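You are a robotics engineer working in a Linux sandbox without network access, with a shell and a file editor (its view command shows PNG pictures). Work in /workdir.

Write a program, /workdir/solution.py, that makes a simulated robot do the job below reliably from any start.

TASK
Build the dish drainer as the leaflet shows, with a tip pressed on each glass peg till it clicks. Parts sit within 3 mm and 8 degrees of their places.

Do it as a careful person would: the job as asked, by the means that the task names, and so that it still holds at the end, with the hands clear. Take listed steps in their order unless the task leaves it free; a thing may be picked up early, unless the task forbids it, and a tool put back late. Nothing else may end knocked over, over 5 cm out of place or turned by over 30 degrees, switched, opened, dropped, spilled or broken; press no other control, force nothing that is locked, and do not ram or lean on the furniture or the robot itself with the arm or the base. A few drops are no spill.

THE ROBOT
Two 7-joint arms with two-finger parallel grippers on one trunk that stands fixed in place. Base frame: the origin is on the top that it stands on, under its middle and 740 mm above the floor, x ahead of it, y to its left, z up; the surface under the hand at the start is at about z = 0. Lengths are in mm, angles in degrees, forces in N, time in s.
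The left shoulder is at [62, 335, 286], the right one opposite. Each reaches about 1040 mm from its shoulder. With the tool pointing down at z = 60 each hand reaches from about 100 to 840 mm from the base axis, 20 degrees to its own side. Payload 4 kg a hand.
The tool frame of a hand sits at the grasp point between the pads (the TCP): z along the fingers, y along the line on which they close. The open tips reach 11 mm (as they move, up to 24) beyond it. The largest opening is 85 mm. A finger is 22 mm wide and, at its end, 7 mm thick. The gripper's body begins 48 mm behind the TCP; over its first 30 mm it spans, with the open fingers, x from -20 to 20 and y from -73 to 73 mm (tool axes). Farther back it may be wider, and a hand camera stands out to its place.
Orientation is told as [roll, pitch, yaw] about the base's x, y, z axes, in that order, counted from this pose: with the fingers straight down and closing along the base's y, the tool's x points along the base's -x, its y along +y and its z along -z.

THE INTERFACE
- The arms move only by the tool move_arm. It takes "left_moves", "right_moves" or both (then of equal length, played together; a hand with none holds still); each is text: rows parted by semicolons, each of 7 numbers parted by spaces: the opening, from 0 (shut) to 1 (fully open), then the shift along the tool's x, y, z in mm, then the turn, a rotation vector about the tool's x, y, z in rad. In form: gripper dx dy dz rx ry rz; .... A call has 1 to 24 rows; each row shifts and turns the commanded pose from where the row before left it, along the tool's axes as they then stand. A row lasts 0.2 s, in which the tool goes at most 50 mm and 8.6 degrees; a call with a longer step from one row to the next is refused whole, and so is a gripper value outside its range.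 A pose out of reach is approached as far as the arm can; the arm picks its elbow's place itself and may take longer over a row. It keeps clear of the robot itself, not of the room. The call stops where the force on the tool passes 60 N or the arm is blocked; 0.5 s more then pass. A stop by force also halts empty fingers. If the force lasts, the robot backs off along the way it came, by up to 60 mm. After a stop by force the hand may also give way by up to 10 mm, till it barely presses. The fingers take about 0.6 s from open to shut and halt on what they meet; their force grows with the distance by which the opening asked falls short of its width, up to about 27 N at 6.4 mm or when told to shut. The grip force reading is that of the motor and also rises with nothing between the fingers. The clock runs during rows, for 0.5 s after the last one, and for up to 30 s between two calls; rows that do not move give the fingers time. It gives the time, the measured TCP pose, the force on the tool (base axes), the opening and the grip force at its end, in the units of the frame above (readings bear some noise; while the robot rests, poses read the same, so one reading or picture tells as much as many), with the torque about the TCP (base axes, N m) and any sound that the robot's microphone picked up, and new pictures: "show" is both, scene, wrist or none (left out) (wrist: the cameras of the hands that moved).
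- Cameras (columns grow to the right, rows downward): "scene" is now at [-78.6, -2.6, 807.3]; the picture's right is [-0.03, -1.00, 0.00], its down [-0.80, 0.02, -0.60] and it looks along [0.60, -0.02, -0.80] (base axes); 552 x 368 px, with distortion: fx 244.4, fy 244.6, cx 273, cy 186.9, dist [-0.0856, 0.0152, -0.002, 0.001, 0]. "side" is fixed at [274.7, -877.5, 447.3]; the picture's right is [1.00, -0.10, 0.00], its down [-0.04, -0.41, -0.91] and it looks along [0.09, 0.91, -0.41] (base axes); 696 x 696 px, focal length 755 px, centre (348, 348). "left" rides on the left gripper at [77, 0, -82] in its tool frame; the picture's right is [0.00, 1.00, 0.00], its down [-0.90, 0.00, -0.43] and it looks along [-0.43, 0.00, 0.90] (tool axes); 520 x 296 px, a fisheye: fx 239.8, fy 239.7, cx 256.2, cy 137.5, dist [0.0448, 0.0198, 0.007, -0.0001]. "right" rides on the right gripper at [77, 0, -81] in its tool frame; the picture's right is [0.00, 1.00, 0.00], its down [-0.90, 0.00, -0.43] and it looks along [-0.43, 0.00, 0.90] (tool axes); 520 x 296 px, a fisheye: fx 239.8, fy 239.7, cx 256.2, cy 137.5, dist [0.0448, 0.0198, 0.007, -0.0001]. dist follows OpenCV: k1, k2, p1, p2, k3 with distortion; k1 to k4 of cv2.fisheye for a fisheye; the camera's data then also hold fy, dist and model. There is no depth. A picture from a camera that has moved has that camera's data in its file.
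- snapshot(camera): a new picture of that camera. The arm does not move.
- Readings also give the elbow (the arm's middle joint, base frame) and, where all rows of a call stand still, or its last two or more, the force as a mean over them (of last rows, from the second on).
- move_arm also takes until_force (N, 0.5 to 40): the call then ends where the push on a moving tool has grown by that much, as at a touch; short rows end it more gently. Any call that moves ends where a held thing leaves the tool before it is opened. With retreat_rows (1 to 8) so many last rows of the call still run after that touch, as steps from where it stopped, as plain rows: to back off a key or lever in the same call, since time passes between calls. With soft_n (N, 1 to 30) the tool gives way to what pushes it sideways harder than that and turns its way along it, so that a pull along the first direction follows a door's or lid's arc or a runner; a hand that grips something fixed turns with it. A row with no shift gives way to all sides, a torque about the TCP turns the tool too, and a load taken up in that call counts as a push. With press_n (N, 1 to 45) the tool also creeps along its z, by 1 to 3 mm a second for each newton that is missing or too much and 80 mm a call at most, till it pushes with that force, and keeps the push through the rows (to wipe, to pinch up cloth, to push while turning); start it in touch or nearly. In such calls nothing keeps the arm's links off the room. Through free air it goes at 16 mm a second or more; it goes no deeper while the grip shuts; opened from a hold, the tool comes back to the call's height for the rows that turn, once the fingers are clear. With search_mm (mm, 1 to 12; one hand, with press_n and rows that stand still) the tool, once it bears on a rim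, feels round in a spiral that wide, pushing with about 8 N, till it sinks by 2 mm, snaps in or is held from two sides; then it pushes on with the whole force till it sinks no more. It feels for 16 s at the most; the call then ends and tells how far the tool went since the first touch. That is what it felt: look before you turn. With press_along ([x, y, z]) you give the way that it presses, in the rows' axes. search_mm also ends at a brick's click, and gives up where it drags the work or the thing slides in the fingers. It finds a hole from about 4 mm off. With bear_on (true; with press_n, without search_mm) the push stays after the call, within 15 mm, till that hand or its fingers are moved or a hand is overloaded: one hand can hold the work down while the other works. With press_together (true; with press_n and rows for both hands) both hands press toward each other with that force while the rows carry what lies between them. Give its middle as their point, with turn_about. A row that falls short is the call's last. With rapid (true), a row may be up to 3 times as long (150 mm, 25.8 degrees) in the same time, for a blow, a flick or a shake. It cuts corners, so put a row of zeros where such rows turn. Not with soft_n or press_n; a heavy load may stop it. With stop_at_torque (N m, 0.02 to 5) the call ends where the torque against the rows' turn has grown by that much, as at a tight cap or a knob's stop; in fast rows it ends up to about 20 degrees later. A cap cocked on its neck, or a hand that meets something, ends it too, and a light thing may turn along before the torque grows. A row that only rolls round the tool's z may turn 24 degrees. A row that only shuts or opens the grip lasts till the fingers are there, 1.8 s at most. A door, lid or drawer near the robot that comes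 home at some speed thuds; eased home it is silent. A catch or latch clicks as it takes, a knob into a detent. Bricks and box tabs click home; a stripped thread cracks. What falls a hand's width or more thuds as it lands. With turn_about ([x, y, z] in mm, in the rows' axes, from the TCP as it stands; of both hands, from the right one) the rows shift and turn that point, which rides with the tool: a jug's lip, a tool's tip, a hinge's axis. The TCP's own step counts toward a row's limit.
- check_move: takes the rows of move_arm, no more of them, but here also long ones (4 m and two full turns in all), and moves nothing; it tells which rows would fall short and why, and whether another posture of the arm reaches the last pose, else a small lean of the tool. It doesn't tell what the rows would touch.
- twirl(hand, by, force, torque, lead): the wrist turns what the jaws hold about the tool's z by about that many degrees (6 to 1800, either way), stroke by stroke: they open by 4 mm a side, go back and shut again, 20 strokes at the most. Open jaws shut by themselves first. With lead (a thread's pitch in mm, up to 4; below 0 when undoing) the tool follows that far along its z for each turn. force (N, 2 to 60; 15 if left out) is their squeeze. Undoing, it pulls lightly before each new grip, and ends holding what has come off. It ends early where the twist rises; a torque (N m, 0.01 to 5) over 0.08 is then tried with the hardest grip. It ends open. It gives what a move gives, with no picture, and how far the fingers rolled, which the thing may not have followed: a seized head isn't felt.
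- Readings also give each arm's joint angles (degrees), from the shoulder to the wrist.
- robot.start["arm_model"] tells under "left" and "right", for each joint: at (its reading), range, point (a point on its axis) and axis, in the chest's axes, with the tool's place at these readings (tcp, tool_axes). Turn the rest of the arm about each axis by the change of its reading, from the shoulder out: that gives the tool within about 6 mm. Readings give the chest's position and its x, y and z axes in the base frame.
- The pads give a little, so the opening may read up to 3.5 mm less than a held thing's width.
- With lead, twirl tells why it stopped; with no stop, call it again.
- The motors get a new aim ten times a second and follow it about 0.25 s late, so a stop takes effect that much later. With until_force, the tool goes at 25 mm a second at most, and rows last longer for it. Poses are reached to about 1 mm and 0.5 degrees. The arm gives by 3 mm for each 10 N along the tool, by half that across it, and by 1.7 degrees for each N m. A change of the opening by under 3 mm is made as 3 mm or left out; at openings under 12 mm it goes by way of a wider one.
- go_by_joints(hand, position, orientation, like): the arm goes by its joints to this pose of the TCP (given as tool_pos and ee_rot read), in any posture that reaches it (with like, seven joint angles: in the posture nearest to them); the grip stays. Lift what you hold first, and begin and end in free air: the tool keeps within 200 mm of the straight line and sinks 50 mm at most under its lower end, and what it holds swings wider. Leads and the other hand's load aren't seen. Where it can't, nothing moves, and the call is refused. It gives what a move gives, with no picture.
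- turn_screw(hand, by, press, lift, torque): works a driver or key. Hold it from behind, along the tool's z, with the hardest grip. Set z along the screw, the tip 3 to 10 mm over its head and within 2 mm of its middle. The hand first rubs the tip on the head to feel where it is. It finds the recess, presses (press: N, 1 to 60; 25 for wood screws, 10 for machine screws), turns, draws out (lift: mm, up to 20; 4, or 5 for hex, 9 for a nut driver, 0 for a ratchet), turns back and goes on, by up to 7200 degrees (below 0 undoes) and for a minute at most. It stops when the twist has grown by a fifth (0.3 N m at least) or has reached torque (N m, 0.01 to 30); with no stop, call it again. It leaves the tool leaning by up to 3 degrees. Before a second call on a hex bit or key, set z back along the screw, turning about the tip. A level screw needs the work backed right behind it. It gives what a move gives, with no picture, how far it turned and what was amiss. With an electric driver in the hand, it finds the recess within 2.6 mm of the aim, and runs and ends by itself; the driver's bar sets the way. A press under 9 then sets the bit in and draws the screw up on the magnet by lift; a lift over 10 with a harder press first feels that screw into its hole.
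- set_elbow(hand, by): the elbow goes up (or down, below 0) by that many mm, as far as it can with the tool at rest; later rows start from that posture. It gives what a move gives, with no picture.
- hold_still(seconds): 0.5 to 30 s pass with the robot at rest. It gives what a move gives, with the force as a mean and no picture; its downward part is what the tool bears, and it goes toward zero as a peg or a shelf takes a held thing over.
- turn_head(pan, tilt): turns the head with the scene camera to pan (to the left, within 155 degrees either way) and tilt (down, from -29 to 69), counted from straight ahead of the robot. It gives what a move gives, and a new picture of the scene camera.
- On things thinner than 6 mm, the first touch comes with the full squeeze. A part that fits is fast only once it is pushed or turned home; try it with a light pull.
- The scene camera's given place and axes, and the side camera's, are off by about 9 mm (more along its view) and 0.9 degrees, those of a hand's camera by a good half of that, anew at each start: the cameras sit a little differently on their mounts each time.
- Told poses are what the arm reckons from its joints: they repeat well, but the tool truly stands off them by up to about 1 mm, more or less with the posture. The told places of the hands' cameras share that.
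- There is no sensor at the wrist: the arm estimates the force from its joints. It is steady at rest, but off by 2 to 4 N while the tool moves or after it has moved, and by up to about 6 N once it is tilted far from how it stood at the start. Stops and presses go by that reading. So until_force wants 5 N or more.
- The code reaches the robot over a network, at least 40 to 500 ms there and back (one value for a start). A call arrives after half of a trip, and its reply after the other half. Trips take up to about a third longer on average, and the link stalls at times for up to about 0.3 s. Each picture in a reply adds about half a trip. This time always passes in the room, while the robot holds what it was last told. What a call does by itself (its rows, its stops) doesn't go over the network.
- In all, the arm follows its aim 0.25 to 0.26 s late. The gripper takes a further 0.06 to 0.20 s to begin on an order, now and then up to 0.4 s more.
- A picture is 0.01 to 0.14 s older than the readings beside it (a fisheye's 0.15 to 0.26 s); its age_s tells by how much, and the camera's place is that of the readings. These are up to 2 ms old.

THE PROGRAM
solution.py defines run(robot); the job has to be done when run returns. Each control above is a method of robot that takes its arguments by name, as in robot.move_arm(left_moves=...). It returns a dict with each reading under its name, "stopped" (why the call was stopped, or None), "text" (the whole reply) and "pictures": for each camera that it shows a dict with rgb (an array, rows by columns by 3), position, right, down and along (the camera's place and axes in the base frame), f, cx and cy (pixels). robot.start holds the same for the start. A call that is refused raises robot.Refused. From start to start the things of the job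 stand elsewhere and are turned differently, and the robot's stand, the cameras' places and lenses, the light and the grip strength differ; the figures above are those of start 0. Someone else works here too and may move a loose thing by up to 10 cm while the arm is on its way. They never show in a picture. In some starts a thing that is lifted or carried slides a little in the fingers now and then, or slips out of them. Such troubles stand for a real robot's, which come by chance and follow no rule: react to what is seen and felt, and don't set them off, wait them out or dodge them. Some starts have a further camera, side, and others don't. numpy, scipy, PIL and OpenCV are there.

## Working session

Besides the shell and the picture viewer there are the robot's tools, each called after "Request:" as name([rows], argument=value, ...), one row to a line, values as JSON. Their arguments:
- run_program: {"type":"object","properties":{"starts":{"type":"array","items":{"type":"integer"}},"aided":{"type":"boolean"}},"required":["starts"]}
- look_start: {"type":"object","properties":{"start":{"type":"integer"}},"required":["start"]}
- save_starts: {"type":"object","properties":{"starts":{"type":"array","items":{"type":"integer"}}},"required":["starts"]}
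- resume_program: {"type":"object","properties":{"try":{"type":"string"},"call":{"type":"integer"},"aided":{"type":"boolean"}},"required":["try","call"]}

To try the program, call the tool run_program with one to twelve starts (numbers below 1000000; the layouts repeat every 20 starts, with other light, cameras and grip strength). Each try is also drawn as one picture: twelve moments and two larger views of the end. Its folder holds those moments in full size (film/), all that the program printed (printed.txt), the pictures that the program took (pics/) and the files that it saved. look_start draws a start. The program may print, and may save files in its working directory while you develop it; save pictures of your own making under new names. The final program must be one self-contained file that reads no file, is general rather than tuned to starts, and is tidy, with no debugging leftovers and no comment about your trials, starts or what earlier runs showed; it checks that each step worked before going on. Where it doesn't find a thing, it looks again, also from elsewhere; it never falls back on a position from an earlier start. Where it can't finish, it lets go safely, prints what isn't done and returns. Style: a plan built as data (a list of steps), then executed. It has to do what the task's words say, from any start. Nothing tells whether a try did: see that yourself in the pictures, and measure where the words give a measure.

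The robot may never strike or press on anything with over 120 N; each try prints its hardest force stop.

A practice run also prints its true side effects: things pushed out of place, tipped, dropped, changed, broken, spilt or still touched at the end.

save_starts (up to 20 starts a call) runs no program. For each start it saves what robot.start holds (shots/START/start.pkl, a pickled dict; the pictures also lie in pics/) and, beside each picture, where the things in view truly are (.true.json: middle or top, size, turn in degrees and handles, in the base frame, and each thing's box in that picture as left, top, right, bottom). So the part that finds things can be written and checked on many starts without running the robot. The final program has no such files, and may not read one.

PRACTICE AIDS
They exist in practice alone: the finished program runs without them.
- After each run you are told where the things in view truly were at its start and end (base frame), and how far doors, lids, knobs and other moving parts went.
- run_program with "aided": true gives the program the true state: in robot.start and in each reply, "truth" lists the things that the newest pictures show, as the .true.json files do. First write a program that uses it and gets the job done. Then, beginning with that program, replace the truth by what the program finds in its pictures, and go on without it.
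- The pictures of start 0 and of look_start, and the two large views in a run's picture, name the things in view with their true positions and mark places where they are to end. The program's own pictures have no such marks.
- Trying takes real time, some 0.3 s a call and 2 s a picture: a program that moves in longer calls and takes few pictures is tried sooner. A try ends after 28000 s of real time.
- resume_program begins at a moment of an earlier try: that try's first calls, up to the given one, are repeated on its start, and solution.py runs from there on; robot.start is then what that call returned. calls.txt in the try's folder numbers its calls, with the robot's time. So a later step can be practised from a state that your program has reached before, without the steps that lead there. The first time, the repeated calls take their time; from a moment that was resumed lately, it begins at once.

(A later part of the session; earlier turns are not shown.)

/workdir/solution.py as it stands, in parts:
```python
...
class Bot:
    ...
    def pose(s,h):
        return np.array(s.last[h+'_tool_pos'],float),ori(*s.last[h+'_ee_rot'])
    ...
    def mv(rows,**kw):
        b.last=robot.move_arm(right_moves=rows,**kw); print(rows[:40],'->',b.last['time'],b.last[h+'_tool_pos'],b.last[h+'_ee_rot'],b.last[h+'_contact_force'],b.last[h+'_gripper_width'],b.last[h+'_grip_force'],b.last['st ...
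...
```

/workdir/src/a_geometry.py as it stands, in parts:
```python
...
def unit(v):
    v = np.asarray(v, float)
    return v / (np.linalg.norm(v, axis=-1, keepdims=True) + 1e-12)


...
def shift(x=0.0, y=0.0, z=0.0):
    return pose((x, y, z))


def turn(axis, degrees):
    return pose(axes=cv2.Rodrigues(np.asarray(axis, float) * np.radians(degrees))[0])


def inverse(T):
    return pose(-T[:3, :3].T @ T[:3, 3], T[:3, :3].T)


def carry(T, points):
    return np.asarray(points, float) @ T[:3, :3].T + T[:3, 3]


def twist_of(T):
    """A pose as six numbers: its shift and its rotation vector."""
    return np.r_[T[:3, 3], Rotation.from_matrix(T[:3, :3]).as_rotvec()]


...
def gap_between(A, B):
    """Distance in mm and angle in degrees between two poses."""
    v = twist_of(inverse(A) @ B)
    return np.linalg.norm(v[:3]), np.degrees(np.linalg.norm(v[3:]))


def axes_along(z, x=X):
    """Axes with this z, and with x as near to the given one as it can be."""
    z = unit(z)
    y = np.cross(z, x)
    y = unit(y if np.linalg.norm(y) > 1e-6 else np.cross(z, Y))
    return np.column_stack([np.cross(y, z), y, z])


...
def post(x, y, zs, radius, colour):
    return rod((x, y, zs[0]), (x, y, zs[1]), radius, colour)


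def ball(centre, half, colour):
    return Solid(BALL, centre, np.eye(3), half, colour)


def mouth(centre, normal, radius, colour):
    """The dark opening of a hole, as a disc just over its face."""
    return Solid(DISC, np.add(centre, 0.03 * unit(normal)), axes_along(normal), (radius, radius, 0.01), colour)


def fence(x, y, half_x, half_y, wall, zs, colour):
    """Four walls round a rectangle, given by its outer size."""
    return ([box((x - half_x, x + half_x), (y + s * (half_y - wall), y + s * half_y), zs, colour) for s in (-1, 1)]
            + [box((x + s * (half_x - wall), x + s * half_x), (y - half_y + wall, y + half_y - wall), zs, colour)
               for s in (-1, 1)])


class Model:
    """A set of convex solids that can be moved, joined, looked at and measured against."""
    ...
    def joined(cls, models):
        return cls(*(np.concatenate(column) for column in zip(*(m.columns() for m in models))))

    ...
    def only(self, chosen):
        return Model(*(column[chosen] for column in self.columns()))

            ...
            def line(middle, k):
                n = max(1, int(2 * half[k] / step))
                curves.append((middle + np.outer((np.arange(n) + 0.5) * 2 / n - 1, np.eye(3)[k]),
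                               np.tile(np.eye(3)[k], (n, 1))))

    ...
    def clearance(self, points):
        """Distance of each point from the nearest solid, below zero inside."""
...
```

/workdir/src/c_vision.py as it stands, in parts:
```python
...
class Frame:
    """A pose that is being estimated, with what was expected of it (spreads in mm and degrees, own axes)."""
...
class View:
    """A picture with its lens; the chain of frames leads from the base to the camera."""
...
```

View /workdir/v/m.png

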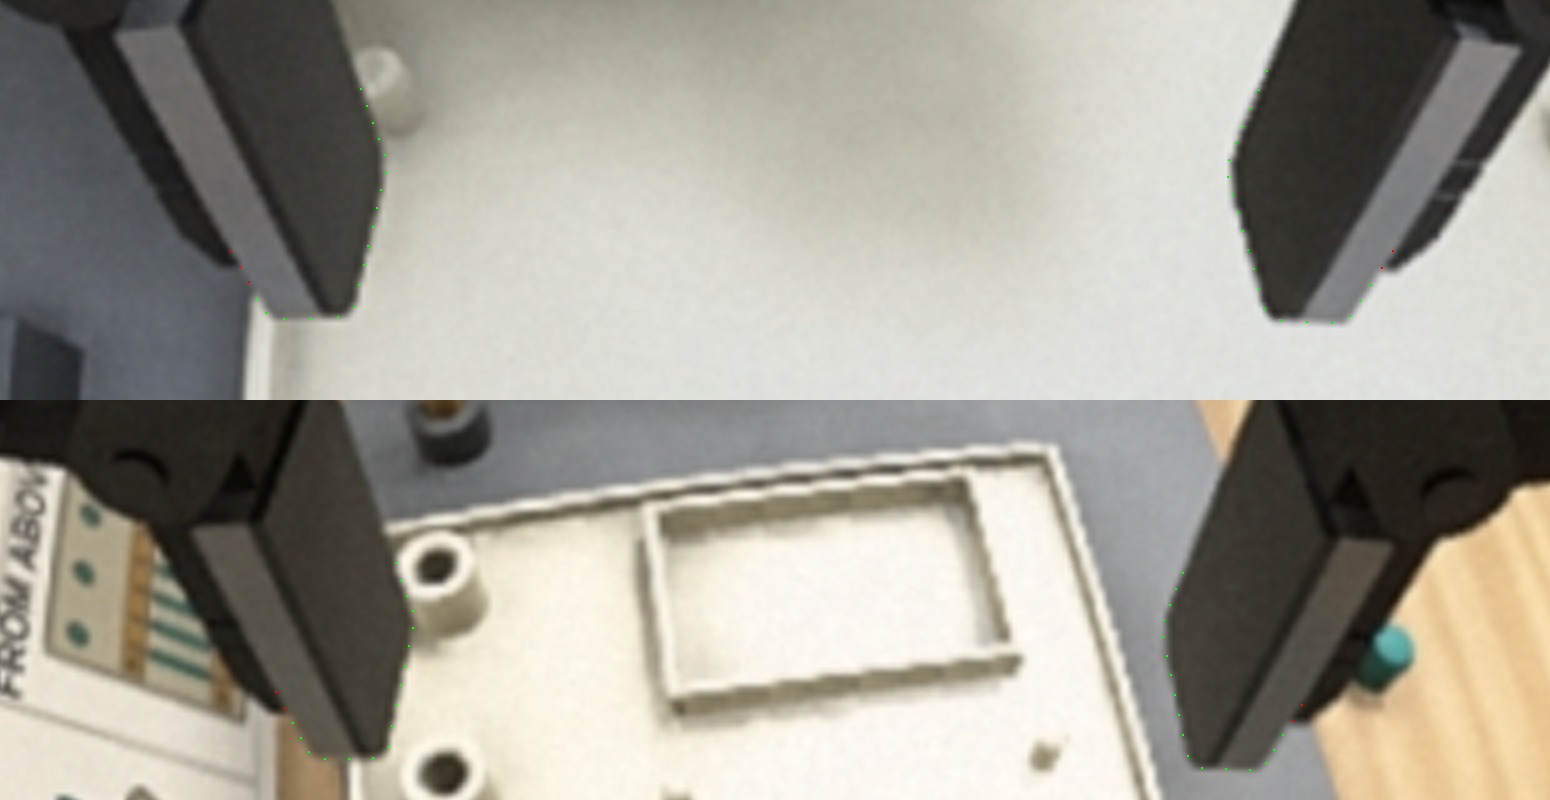

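```bash
cd /workdir; cat > src/b_models.py <<'E'
# ---------------------------------------------------------------- the kit, the room and the hands

CREAM, MAT, SLATE, WOOD = (222, 220, 208), (116, 119, 131), (72, 72, 78), (196, 160, 110)
TEAL, DEEP_TEAL, BAMBOO, STEEL = (42, 138, 134), (22, 78, 78), (205, 155, 80), (150, 145, 140)
HOLE, SHADE, BLACK, PAD = (45, 38, 30), (95, 94, 86), (32, 31, 30), (85, 85, 88)
UNKNOWN = (np.nan,) * 3

# The kit's frame lies on the table under the tray's middle, x toward the leaflet.
MAT_TOP, TRAY_FLOOR, SOCKET_TOP, PIN_TOP, FENCE_TOP = 11.0, 21.0, 42.0, 35.0, 34.4
BOARD_X, BOARD_Y, TRAY_X, TRAY_Y = (-172, 116), (-416, 416), 108, 156
SOCKETS = [(78, 64 * k) for k in (2, 1, 0, -1, -2)]
RAIL_XS, RAIL_Y, PIN_SPAN = (20, -80), 42, 96
POT_XY = (-30, -112)
HOOP_HOLES = [31 * (k - 2.5) for k in range(6)]
PEG_STANDS = [(77.5, -200 - 47 * k) for k in range(5)]
HOOP_STANDS = [(29.5, 212 + 34 * k) for k in range(6)]
DIVIDER_STAND = (-27.5, -345)

TRAY = Model.of(
    [box((-TRAY_X, TRAY_X), (-TRAY_Y, TRAY_Y), (MAT_TOP, TRAY_FLOOR), CREAM)]
    + fence(0, 0, TRAY_X, TRAY_Y, 3.7, (TRAY_FLOOR, 28.3), CREAM)
    + fence(*POT_XY, 48.85, 31.85, 3.2, (TRAY_FLOOR, FENCE_TOP), CREAM)
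    + [post(x, y, (TRAY_FLOOR, SOCKET_TOP), 10.7, CREAM) for x, y in SOCKETS]
    + [mouth((x, y, SOCKET_TOP), Z, 6.1, SHADE) for x, y in SOCKETS]
    + [post(x, RAIL_Y + s * PIN_SPAN, (TRAY_FLOOR, PIN_TOP), 3.7, CREAM) for x in RAIL_XS for s in (-1, 1)])
BOARD = Model.of(
    [box(BOARD_X, BOARD_Y, (0, MAT_TOP - 1), WOOD),
     box(np.add(BOARD_X, (0.7, -0.7)), np.add(BOARD_Y, (0.7, -0.7)), (MAT_TOP - 1, MAT_TOP), MAT)]
    + [post(x, y, (MAT_TOP, 29), 12.6, SLATE) for x, y in PEG_STANDS]
    + [box((x - 9, x + 9), (194, 402), (MAT_TOP, 31), SLATE) for x in (-20.5, 79.5)]
    + [box(DIVIDER_STAND[0] + s * np.array([2.4, 12]), DIVIDER_STAND[1] + np.array([-25.6, 25.6]), (MAT_TOP, 31), SLATE)
       for s in (-1, 1)])
KIT = Model.joined([TRAY, BOARD])
TABLE_X, TABLE_Y = (-430, 360), (-720, 720)
ROOM = Model.joined([
    Model.of([box(TABLE_X, TABLE_Y, (-40, 0), WOOD),
              box((365, 600), (-1500, 1500), (-40, 1500), UNKNOWN),
              box((-1500, 600), (725, 900), (-40, 1500), UNKNOWN),
              box((-50, 600), (-1500, -740), (-40, 700), UNKNOWN)]),
    Model.of([box((0, 318), (-218, 218), (-12, 0), UNKNOWN)]).at(shift(149) @ turn(Y, -54))])
TRUNK = Model.of([post(0, 0, (0, 85), 50, UNKNOWN), box((-90, 72), (-28, 28), (60, 114), UNKNOWN),
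                  rod((0, 0, 100), (-130, 0, 700), 25, UNKNOWN), ball((-110, 0, 790), (70, 70, 70), UNKNOWN)])

FULL_OPENING = 85.0


def finger_end(opening):
    """How far the fingers reach beyond the TCP at this opening."""
    return 24.0 - 57.15 + np.sqrt(57.15 ** 2 - (opening / 2 - 5.3) ** 2)


def finger_model(opening):
    """The two pads as the hand's camera sees them."""
    end, y = finger_end(opening), opening / 2
    return Model.of([box((-9.7, 9.7), (s * y, s * (y + 8.2)), (end - 37, end), BLACK) for s in (-1, 1)])


def hand_mask(opening):
    """What else of the hand hides things from a camera."""
    end, y = finger_end(opening), opening / 2
    return Model.of([box((-21, 21), (-62, 62), (-140, -52), UNKNOWN)]
                    + [box((-8, 8), (s * (y + 7), s * (y + 16)), (end - 45, end - 7), UNKNOWN) for s in (-1, 1)]
                    + [box((-21, 21), (s * max(y - 6, 4), s * (y + 42)), (-60, end - 39), UNKNOWN) for s in (-1, 1)])


def hand_balls(opening):
    """The hand as rows of x, y, z, radius in the tool's frame: the fingers, and the rest."""
    end, y = finger_end(opening), opening / 2
    finger = ([(x, y + 3.6, end - z, 3.6) for x in (-7.4, 0, 7.4) for z in (3.6, 10, 18, 26, 34)]
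              + [(x, y + out, end, 0) for x in (-11, 11) for out in (0, 7.2)]
              + [(0, y + 7, end - 17, 6), (0, y + 9, end - 28, 6.5)])
    link = ([(x, y + 13, end - 47, 11) for x in (-7, 7)]
            + [(0, y + 24, end - 54, 12), (0, 21 + 0.6 * y, -58, 19), (0, 38 + 0.35 * y, -72, 19), (0, 36, -92, 22)])
    body = ([(0, 0, -68, 20), (0, 0, -105, 40), (0, 0, -140, 41), (0, 0, -180, 42), (0, 0, -220, 44), (0, 0, -260, 46),
             (88, 0, -94, 21), (60, 0, -108, 12), (-48, 0, -100, 19), (-48, 0, -124, 19)]
            + [(62, y_, -180, 23) for y_ in (-28, 0, 28)])
    mirror = (1, -1, 1, 1)
    return np.vstack([finger, np.multiply(finger, mirror)]), np.vstack([link, np.multiply(link, mirror), body])


# ---------------------------------------------------------------- the parts, each upright with its foot at z = 0

def hoop_solids():
    solids = [rod((-31.5, 0, 92), (31.5, 0, 92), 6, TEAL)]
    for s in (-1, 1):
        bends = [(50 * s, 0, 0), (50 * s, 0, 80), (46.5 * s, 0, 88.5), (38 * s, 0, 92), (31.5 * s, 0, 92)]
        solids += [rod(a, b, 2.3, STEEL) for a, b in zip(bends, bends[1:])]
    return solids


PEG_MODEL = Model.of([post(0, 0, (0, 88.4), 5.85, BAMBOO), post(0, 0, (88.4, 97.6), 3.9, BAMBOO)])
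TIP_MODEL = Model.of([post(0, 0, (0, 15), 8.4, TEAL), ball((0, 0, 15), (8.39, 8.39, 5.3), TEAL),
                      mouth((0, 0, 0), -Z, 4.2, (8, 25, 25))])
RAIL_MODEL = Model.of([box((-12.1, 12.1), (-106, 106), (0, 22), BAMBOO)]
                      + [mouth((0, y, 22), Z, 2.45, HOLE) for y in HOOP_HOLES]
                      + [mouth((0, s * PIN_SPAN, z), n, 3.9, HOLE) for s in (-1, 1) for z, n in ((22, Z), (0, -Z))])
HOOP_MODEL = Model.of(hoop_solids())
POT_MODEL = Model.of(fence(0, 0, 44.7, 27.7, 2.5, (0, 78), TEAL)
                     + [box((-42.2, 42.2), (-25.2, 25.2), (0.1, 2.5), DEEP_TEAL)]
                     + [box((s * 2.65, s * 4.75), (t * 25.2, t * 21.1), (2.5, 76), TEAL)
                        for s in (-1, 1) for t in (-1, 1)])
DIVIDER_MODEL = Model.of([box((-5.85, 5.85), (-17.6, 17.6), (76, 94), CREAM),
                          box((-1.85, 1.85), (-24.2, 24.2), (0, 76), CREAM)])
E
cat > src/d_arm.py <<'E'
# ---------------------------------------------------------------- the arms

HAND_DOWN = pose(axes=np.diag([-1.0, 1, -1]))
ENDLESS = np.array([True, False, True, False, True, False, True])


def ball_gap(balls, solids):
    """The least room between balls (x, y, z, radius) and a model."""
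    low, high = balls[:, :3].min(0), balls[:, :3].max(0)
    size = np.einsum("nab,nb->na", abs(solids.axes), solids.half) + 110
    near = solids.only(((solids.centre + size > low) & (solids.centre - size < high)).all(1))
    return (near.clearance(balls[:, :3]) - balls[:, 3]).min() if len(near.kind) else 60.0


def balls_at(T, balls):
    return np.column_stack([carry(T, balls[:, :3]), balls[:, 3]])


class Kinematics:
    """One arm's joints (radians), for choosing postures and foreseeing joint moves."""

    def __init__(self, told, chest):
        self.points = carry(chest, told["point"])
        self.axes = unit(np.array(told["axis"]) @ chest[:3, :3].T)
        self.zero = np.radians(told["at"])
        self.limits = np.radians(told["range"])
        x, _, z = np.array(told["tool_axes"], float)
        self.tool = chest @ pose(told["tcp"], axes_along(z, x))
        self.foot = self.points[0] * (1, 1, 0)
        self.sense = np.sign(self.axes[0, 2])

    def forward(self, joints):
        """For each posture: the joints' points and axes, and the tool's pose."""
        n = len(joints)
        turns = Rotation.from_rotvec(((joints - self.zero)[..., None] * self.axes).reshape(-1, 3))
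        turns = turns.as_matrix().reshape(n, 7, 3, 3)
        R, p = np.tile(np.eye(3), (n, 1, 1)), np.zeros((n, 3))
        points, axes = np.empty((n, 7, 3)), np.empty((n, 7, 3))
        for k in range(7):
            points[:, k], axes[:, k] = R @ self.points[k] + p, R @ self.axes[k]
            R = R @ turns[:, k]
            p = points[:, k] - R @ self.points[k]
        tools = np.tile(np.eye(4), (n, 1, 1))
        tools[:, :3, :3], tools[:, :3, 3] = R @ self.tool[:3, :3], R @ self.tool[:3, 3] + p
        return points, axes, tools

    def strain(self, joints):
        """How awkward each posture is, and the slope of that."""
        half = (self.limits[:, 1] - self.limits[:, 0]) / 2
        used = ((joints - self.limits.mean(1)) / half).clip(-1.05, 1.05)
        sideways = np.array([0, 0, 0.25, 0, 0.04, 0, 0.02])
        return (used ** 10 + sideways * joints ** 2).sum(1), 10 * used ** 9 / half + 2 * sideways * joints

    def solve(self, targets, seeds, ease=0.0, rounds=24):
        """The postures near the seeds that reach the targets, and which of them do so inside the limits."""
        joints = np.array(seeds, float)
        for k in range(rounds):
            points, axes, tools = self.forward(joints)
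            miss = np.hstack([(targets[:, :3, 3] - tools[:, :3, 3]) / 400,
                              Rotation.from_matrix(targets[:, :3, :3] @ tools[:, :3, :3].swapaxes(1, 2)).as_rotvec()])
            J = np.concatenate([np.cross(axes, tools[:, None, :3, 3] - points) / 400, axes], 2).swapaxes(1, 2)
            wish = (-ease * self.strain(joints)[1]).clip(-0.3, 0.3) * (k < rounds - 5)
            rest = miss[..., None] - J @ wish[..., None]
            step = wish + (J.swapaxes(1, 2) @ np.linalg.solve(J @ J.swapaxes(1, 2) + 0.002 * np.eye(6), rest))[..., 0]
            joints += step / np.maximum(1, abs(step).max(1, keepdims=True) / 0.5)
            if ease:
                joints = np.where(ENDLESS, (joints + np.pi) % (2 * np.pi) - np.pi, joints)
        margin = np.radians([10, 6, 10, 4, 10, 5, 10])
        inside = ((joints > self.limits[:, 0] + margin) & (joints < self.limits[:, 1] - margin)).all(1)
        return joints, inside & (np.linalg.norm(miss, axis=1) < 0.004) & (joints[:, 3] > np.radians(18))

    def seeds(self, target):
        wrist = carry(target, (0, 0, -310)) - self.foot
        bearing = self.sense * np.arctan2(wrist[1], wrist[0])
        return [[bearing + 0.6 * elbow, 0.5, elbow, 1.6, -0.4 * elbow, 1.1, roll]
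                for elbow in (-0.9, 0, 0.9) for roll in (-1.6, 1.6)]

    def link_balls(self, points):
        """The upper arm and the forearm as balls."""
        along = np.vstack([np.linspace(points[1], points[3], 8)[2:], np.linspace(points[3], points[5], 7)[1:]])
        return np.column_stack([along, np.full(len(along), 56.0)])

    def column(self):
        return Model.of([rod(self.foot, self.foot + 170 * Z, 47, UNKNOWN),
                         rod(self.foot + 170 * Z, self.foot + 335 * Z, 60, UNKNOWN)])


class Slipped(Exception):
    """The thing in hand has left the fingers."""


class Setback(Exception):
    """An action did not go as planned."""


class Arm:
    """One arm's readings and plain moves. Poses are true ones: told ones, set right by what the camera saw."""

    def __init__(self, rig, name):
        self.rig, self.name = rig, name
        start = rig.reading
        chest = pose(start["chest position"], Rotation.from_matrix(np.transpose(start["chest axes"])).as_matrix())
        self.kin = Kinematics(start["arm_model"][name], chest)
        self.asked = min(self.opening, FULL_OPENING)
        self.error = np.eye(4)
        self.mount = None
        self.load = None

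    def read(self, what):
        return self.rig.reading[f"{self.name}_{what}"]

    @property
    def told(self):
        turned = Rotation.from_euler("xyz", self.read("ee_rot"), degrees=True).as_matrix()
        return pose(self.read("tool_pos"), turned) @ HAND_DOWN

    @property
    def T(self):
        return self.error @ self.told

    @property
    def joints(self):
        return np.radians(self.read("joint angles"))

    @property
    def opening(self):
        return self.read("gripper_width")

    def row(self, twist=np.zeros(6)):
        return " ".join(f"{value:.5f}" for value in (self.asked / FULL_OPENING, *twist))

    def play(self, rows, **options):
        self.rig.call("move_arm", **{f"{self.name}_moves": "; ".join(rows)}, **options)
        return self.rig.reading["stopped"]

    def rows_between(self, start, end, step):
        distance, angle = gap_between(start, end)
        n = int(max(distance / step, angle / 7) + 1)
        spin = twist_of(inverse(start) @ end)[3:] / n
        rows, axes = [], start[:3, :3]
        for _ in range(n):
            rows.append(self.row(np.r_[axes.T @ (end - start)[:3, 3] / n, spin]))
            axes = axes @ cv2.Rodrigues(spin)[0]
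        return rows

    def glide(self, *poses, step=40.0, rest=0, **options):
        """Straight through the poses. Returns why the move was stopped, if it was."""
        rows = [row for a, b in zip((self.T, *poses), poses) for row in self.rows_between(a, b, step)]
        rows += [self.row()] * rest
        for k in range(0, len(rows), 24):
            stopped = self.play(rows[k:k + 24], **options)
            if stopped:
                return stopped
        return None

    def grip(self, opening):
        self.asked = float(np.clip(opening, 0, FULL_OPENING))
        self.play([self.row()] * 2)

    def swing(self, joints, T):
        """By the joints to this pose, in this posture."""
        told = inverse(self.error) @ T @ HAND_DOWN
        self.rig.call("go_by_joints", hand=self.name, position=told[:3, 3].tolist(), like=np.degrees(joints).tolist(),
                      orientation=Rotation.from_matrix(told[:3, :3]).as_euler("xyz", degrees=True).tolist())
        return self.rig.reading["stopped"]

    def look(self):
        """A view from the hand's camera; its chain is the tool's frame and the camera's mount."""
        self.play([self.row()] * 2, show="wrist")
        pictures = self.rig.reading["pictures"]
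        picture = pictures.get(self.name) or self.rig.robot.snapshot(camera=self.name)["pictures"][self.name]
        if self.mount is None:
            self.mount = Frame(inverse(self.told) @ camera_pose(picture), (4, 4, 8), 0.6)
        view = View(picture, [Frame(self.told, 0.7, 0.12), self.mount])
        view.chain[0].T, view.arm, view.opening = self.T, self, self.opening
        return view

    def adopt(self, view):
        """Takes over where the newest view shows the tool to be."""
        self.error = view.chain[0].T @ inverse(view.chain[0].expected)

    def balls(self):
        points, _, _ = self.kin.forward(self.joints[None])
        return np.vstack([self.kin.link_balls(points[0]), balls_at(self.T, np.vstack(hand_balls(self.opening)))])


def camera_pose(picture):
    return pose(picture["position"], axes_along(picture["along"], picture["right"]))


class Rig:
    """The robot and its newest readings."""

    def __init__(self, robot):
        self.robot, self.reading = robot, robot.start
        self.arms = [Arm(self, "left"), Arm(self, "right")]

    def call(self, control, **arguments):
        try:
            self.reading = getattr(self.robot, control)(**arguments)
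        except self.robot.Refused as refusal:
            raise Setback(f"{control} was refused: {refusal}") from None

    def other(self, arm):
        return self.arms[arm is self.arms[0]]

    def head_view(self, pan, tilt):
        self.call("turn_head", pan=pan, tilt=tilt)
        picture = self.reading["pictures"]["scene"]
        return View(picture, [Frame(camera_pose(picture), 10, 1)])
E
cat > src/e_paths.py <<'E'
# ---------------------------------------------------------------- choosing postures and travelling between them

Option = namedtuple("Option", "arm poses openings cost note")
Reach = namedtuple("Reach", "arm poses joints cost note")
FINGER_ROOM, HAND_ROOM, ARM_ROOM, TRAVEL_ROOM = 0.8, 4.0, 15.0, 18.0
CLEAR_HEIGHT = 165.0


def raised(T, by):
    return shift(z=by) @ T


def as_solids(balls):
    return Model.of([ball(b[:3], (b[3],) * 3, UNKNOWN) for b in balls if b[3] > 8])


class Mover:
    """Finds poses that an arm can take without touching anything, and brings it there."""

    def __init__(self, rig, scene):
        self.rig, self.scene = rig, scene

    def hand_room(self, option, solids):
        """Spare room round the hand on its way through the option's poses; below zero where it would touch."""
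        room = np.inf
        for opening in option.openings:
            fingers, rest = hand_balls(opening)
            balls = np.vstack([fingers + (0, 0, 0, FINGER_ROOM), rest + (0, 0, 0, HAND_ROOM)])
            first, last = option.poses[0], option.poses[-1]
            for share in (0, 0.15, 0.4, 1) if len(option.poses) > 1 else (0,):
                room = min(room, ball_gap(balls_at(first + share * (last - first), balls), solids))
                if room < 0:
                    return room
        return room

    def postures(self, options, solids):
        """The best posture for each option (all of one arm), as reaches; None where there is none."""
        kin = options[0].arm.kin
        seeds = np.array([kin.seeds(option.poses[0]) for option in options])
        tries = seeds.shape[1]
        joints, good, strain, stages = seeds.reshape(-1, 7), True, 0, []
        for k in range(len(options[0].poses)):
            targets = np.repeat([option.poses[k] for option in options], tries, 0)
            joints, reached = kin.solve(targets, joints, *((0.0, 8) if k else (0.5, 26)))
            good, strain = good & reached, np.maximum(strain, kin.strain(joints)[0])
            stages.append(joints)
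        stages, strain = np.stack(stages, 1), np.where(good, strain, np.inf)
        result = []
        for n, option in enumerate(options):
            ranked = [i for i in n * tries + np.argsort(strain[n * tries:(n + 1) * tries]) if good[i]]
            clear = next((i for i in ranked if all(
                ball_gap(kin.link_balls(points), solids) > ARM_ROOM for points in kin.forward(stages[i])[0])), None)
            result.append(None if clear is None else
                          Reach(option.arm, option.poses, stages[clear], option.cost + strain[clear], option.note))
        return result

    def best(self, options, without=(), enough=6):
        """The cheapest option that the hand and the arm have room for, or None."""
        solids, best, batch = self.scene.obstacles(without), None, []
        around = {arm: self.scene.obstacles(without, apart_from=arm) for arm in self.rig.arms}
        options = sorted(options, key=lambda option: option.cost)
        for n, option in enumerate(options):
            hopeless = best is not None and option.cost > best.cost - 0.15
            room = -1 if hopeless else self.hand_room(option, solids)
            if room >= 0:
                batch.append(option._replace(cost=option.cost + 0.6 / (1 + room)))
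            if len(batch) >= enough or hopeless or n == len(options) - 1:
                for arm in {option.arm for option in batch}:
                    for reach in self.postures([option for option in batch if option.arm is arm], around[arm]):
                        if reach and (best is None or reach.cost < best.cost):
                            best = reach
                batch, enough = [], enough + 4
            if hopeless:
                break
        return best

    def carried(self, arm):
        """The hand and its load as balls in the tool's frame."""
        balls = list(hand_balls(arm.opening))
        if arm.load:
            balls.append(balls_at(arm.load.grip.T, arm.load.kind.skin))
        return np.vstack(balls)

    def swing_is_clear(self, arm, start, end, room):
        count = int(np.degrees(abs(end - start).max()) / 5) + 4
        points, _, tools = arm.kin.forward(np.linspace(start, end, count))
        other = as_solids(self.rig.other(arm).balls())
        solids = Model.joined([self.scene.obstacles(), other])
        around = Model.joined([self.scene.obstacles(apart_from=arm), other])
        hand = self.carried(arm)
        return all(ball_gap(balls_at(tool, hand), solids) > room and ball_gap(arm.kin.link_balls(p), around) > 5
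                   for p, tool in zip(points, tools))

    def heights(self, arm, T, joints):
        """This pose and higher ones, each with its posture."""
        balls = balls_at(T, self.carried(arm))
        lowest = (balls[:, 2] - balls[:, 3]).min()
        result = [(T, joints)]
        for level in (CLEAR_HEIGHT - 70, CLEAR_HEIGHT, CLEAR_HEIGHT + 70):
            if level > lowest + 15:
                higher = raised(T, level - lowest)
                found, reached = arm.kin.solve(higher[None], result[-1][1][None], rounds=10)
                if not reached[0] or ball_gap(balls_at(higher, hand_balls(arm.opening)[1]), self.scene.obstacles()) < 0:
                    break
                result.append((higher, found[0]))
        return result

    def route(self, arm, T, joints):
        """A pose to rise to, postures to swing through, and the pose to come down from."""
        ends = sorted(itertools.product(self.heights(arm, arm.T, arm.joints), self.heights(arm, T, joints)),
                      key=lambda pair: pair[0][0][2, 3] + pair[1][0][2, 3])
        for room in (TRAVEL_ROOM, TRAVEL_ROOM / 3):
            for (up, start), (down, end) in ends:
                if self.swing_is_clear(arm, start, end, room):
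                    return up, [start, end], down
            for (up, start), (down, end) in (ends[-1], ends[0]):
                for share in (0.5, 0.2, 0.8):
                    via = start + share * (end - start)
                    via[1:6] = np.radians([5, np.degrees(via[2]) / 2, 85, 0, 80])
                    if self.swing_is_clear(arm, start, via, room) and self.swing_is_clear(arm, via, end, room):
                        return up, [start, via, end], down
        raise Setback(f"the {arm.name} arm has no free way to its goal")

    def stages(self, arm, start, end):
        """Cuts a joint move into pieces that each keep near to a straight line."""
        places = arm.kin.forward(np.linspace(start, end, 9))[2][:, :3, 3]
        astray = np.linalg.norm(places - np.linspace(places[0], places[-1], 9), axis=1).max()
        if astray < 130 and places[:, 2].min() > min(places[0, 2], places[-1, 2]) - 30:
            return [end]
        return self.stages(arm, start, (start + end) / 2) + self.stages(arm, (start + end) / 2, end)

    def travel(self, arm, T, joints, parking=False):
        """Brings the tool to a pose in free air, in the given posture."""
        if not parking:
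            self.park(self.rig.other(arm))
        up, postures, down = self.route(arm, T, joints)
        if up[2, 3] > arm.T[2, 3] + 1:
            self.expect(arm, arm.glide(up))
        steps = [q for a, b in zip(postures, postures[1:]) for q in self.stages(arm, a, b)]
        for q in steps[:-1]:
            self.expect(arm, arm.swing(q, arm.kin.forward(q[None])[2][0]))
        self.expect(arm, arm.swing(steps[-1], down))
        if down is not T:
            self.expect(arm, arm.glide(T))
        if gap_between(arm.T, T)[0] > 6:
            raise Setback(f"the {arm.name} arm fell short of its goal")

    def expect(self, arm, stopped):
        """Checks a move through free air."""
        if arm.load and arm.opening < arm.load.width / 2:
            raise Slipped
        if stopped:
            raise Setback(f"the {arm.name} arm was stopped: {stopped}")

    def park(self, arm):
        """Raises the arm out of the other one's way."""
        joints = np.radians([10 * arm.kin.sense * np.sign(arm.kin.foot[1]), -18, 0, 72, 0, 58, 0])
        if abs(arm.joints - joints).max() > 0.3:
            self.travel(arm, arm.kin.forward(joints[None])[2][0], joints, parking=True)
E
cat > exp/e4.py <<'E'
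import pickle,time
class Scene:
    def __init__(s,rig,kit): s.rig=rig; s.kit=kit
    def obstacles(s,without=(),apart_from=None):
        blk=Model.of([box((-120,120),(-420,-170),(0,112),UNKNOWN),box((-120,120),(190,420),(0,112),UNKNOWN)])
        return Model.joined([KIT.at(s.kit),ROOM.at(s.kit),blk.at(s.kit),TRUNK]+[a.kin.column() for a in s.rig.arms if a is not apart_from])
def run(robot):
    pegs=[t['centre'] for t in robot.start['truth'] if t['name']=='glass peg']
    hoops=[t['centre'] for t in robot.start['truth'] if t['name']=='plate hoop']
    kit=shift(pegs[0][0]-77.5,max(p[1] for p in pegs)+200)
    rig=Rig(robot); sc=Scene(rig,kit); mv=Mover(rig,sc); out=[]
    def aim(t,d,yaw,pitch):
        R=turn(Z,yaw)@turn(Y,pitch)@HAND_DOWN
        return pose(t-R[:3,:3]@(np.array([77,0,-81.5])+d*np.array([-.43,0,.9])),R[:3,:3])
    def keep(v,tag):
        out.append(dict(tag=tag,cam=v.arm.name,pic=rig.reading['pictures'].get(v.arm.name),rgb=v.rgb,told=v.chain[0].expected,opening=v.opening,mount=v.arm.mount.expected,poses={a.name:(a.T,a.opening,a.joints) for a in rig.arms}))
    def visit(arm,T):
        t=time.time(); r=mv.best([Option(arm,[T],[85],0,None)]); t1=time.time()
        if not r: print('no reach',T[:3,3]); return False
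        mv.travel(arm,T,r.joints[0]); print(arm.name,rig.reading['time'],np.degrees(r.joints[0]).round(),arm.read('joint angles'),round(t1-t,2),round(time.time()-t1,2)); return True
    for arm in rig.arms:
        for d,yaw,pitch in((270,180,15),(260,90,5),(260,-90,5),(250,180,-15),(250,180,35),(250,135,25),(250,-135,25),(260,30,20)):
            if visit(arm,aim(carry(kit,(0,0,25)),d,yaw,pitch)): keep(arm.look(),'cal')
        if visit(arm,aim(carry(kit,(30,0,25)),230,180,10)):
            for w in(60,36,24,16,12,0,85):
                arm.grip(w); keep(arm.look(),'w')
    rig.head_view(0,62); out.append(dict(tag='head',cam='scene',pic=rig.reading['pictures']['scene'],rgb=rig.reading['pictures']['scene']['rgb']))
    L,R=rig.arms
    for yaw in(-90,180):
        T=pose(carry(kit,(-30,-100,130)))@turn(Z,yaw)@HAND_DOWN
        mv.park(L); visit(R,T)
        TL=pose(carry(kit,(-30,100,230)))@turn(Z,-90)@turn(Y,-50)@HAND_DOWN
        r=mv.best([Option(L,[TL],[85],0,None)]); mv.travel(L,TL,r.joints[0],parking=True)
        for w in(18,85):
            R.grip(w); keep(L.look(),'hand')
    pickle.dump(out,open('shots.pkl','wb')); pickle.dump(kit,open('kit.pkl','wb'))
E
cat src/[a-e]_*.py exp/e4.py > solution.py
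python3 - <<'E'
exec(open('solution.py').read())
import pickle
class R: 
    Refused=KeyError
R.start=pickle.load(open('shots/0/start.pkl','rb'))
rig=Rig(R); sc=Scene(rig,shift(385,10)); mv=Mover(rig,sc)
for arm in rig.arms:
    print(gap_between(arm.kin.forward(arm.joints[None])[2][0],arm.T))
    for yaw in(180,90,-90,0):
        T=shift(400,0,200)@turn(Z,yaw)@HAND_DOWN; t=time.time()
        r=mv.best([Option(arm,[T,raised(T,60)],[85],0,None)]); print(yaw,r and (np.degrees(r.joints[0]).round(),round(r.cost,2)),round(time.time()-t,2))
    t=time.time(); j=np.radians([10 * arm.kin.sense * np.sign(arm.kin.foot[1]), -18, 0, 72, 0, 58, 0]); T=arm.kin.forward(j[None])[2][0]; print(T[:3,3]); up,ps,dn=mv.route(arm,T,j); print(up[:3,3],len(ps),len(mv.stages(arm,ps[0],ps[-1])),time.time()-t)
E
```

```text
(np.float64(0.21557357317667528), np.float64(0.11009262400454492))
180 (array([ 45.,  28.,   1.,  90.,  -1.,  62., -43.]), np.float64(0.02)) 0.04
90 (array([43., 28., -1., 90.,  1., 62., 45.]), np.float64(0.02)) 0.03
-90 (array([  52.,   28.,   13.,   91.,   -7.,   62., -128.]), np.float64(0.17)) 0.03
0 (array([ 35.,  29., -14.,  90.,   8.,  62., 129.]), np.float64(0.18)) 0.03
[464.84714218 400.39490468 754.74492519]
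[538.   74.6 291.6] 2 1 0.015736818313598633
(np.float64(0.7828150453683093), np.float64(0.07084395852185356))
180 (array([ 45.,  28.,   1.,  90.,  -1.,  62., -43.]), np.float64(0.02)) 0.03
90 (array([  52.,   28.,   13.,   91.,   -7.,   62., -128.]), np.float64(0.17)) 0.03
-90 (array([43., 28., -1., 90.,  1., 62., 45.]), np.float64(0.02)) 0.03
0 (array([ 35.,  29., -14.,  90.,   8.,  62., 129.]), np.float64(0.18)) 0.03
[ 465.39938285 -399.954643    754.76429889]
[ 468.5 -275.9  280.7] 2 1 0.015990734100341797
```

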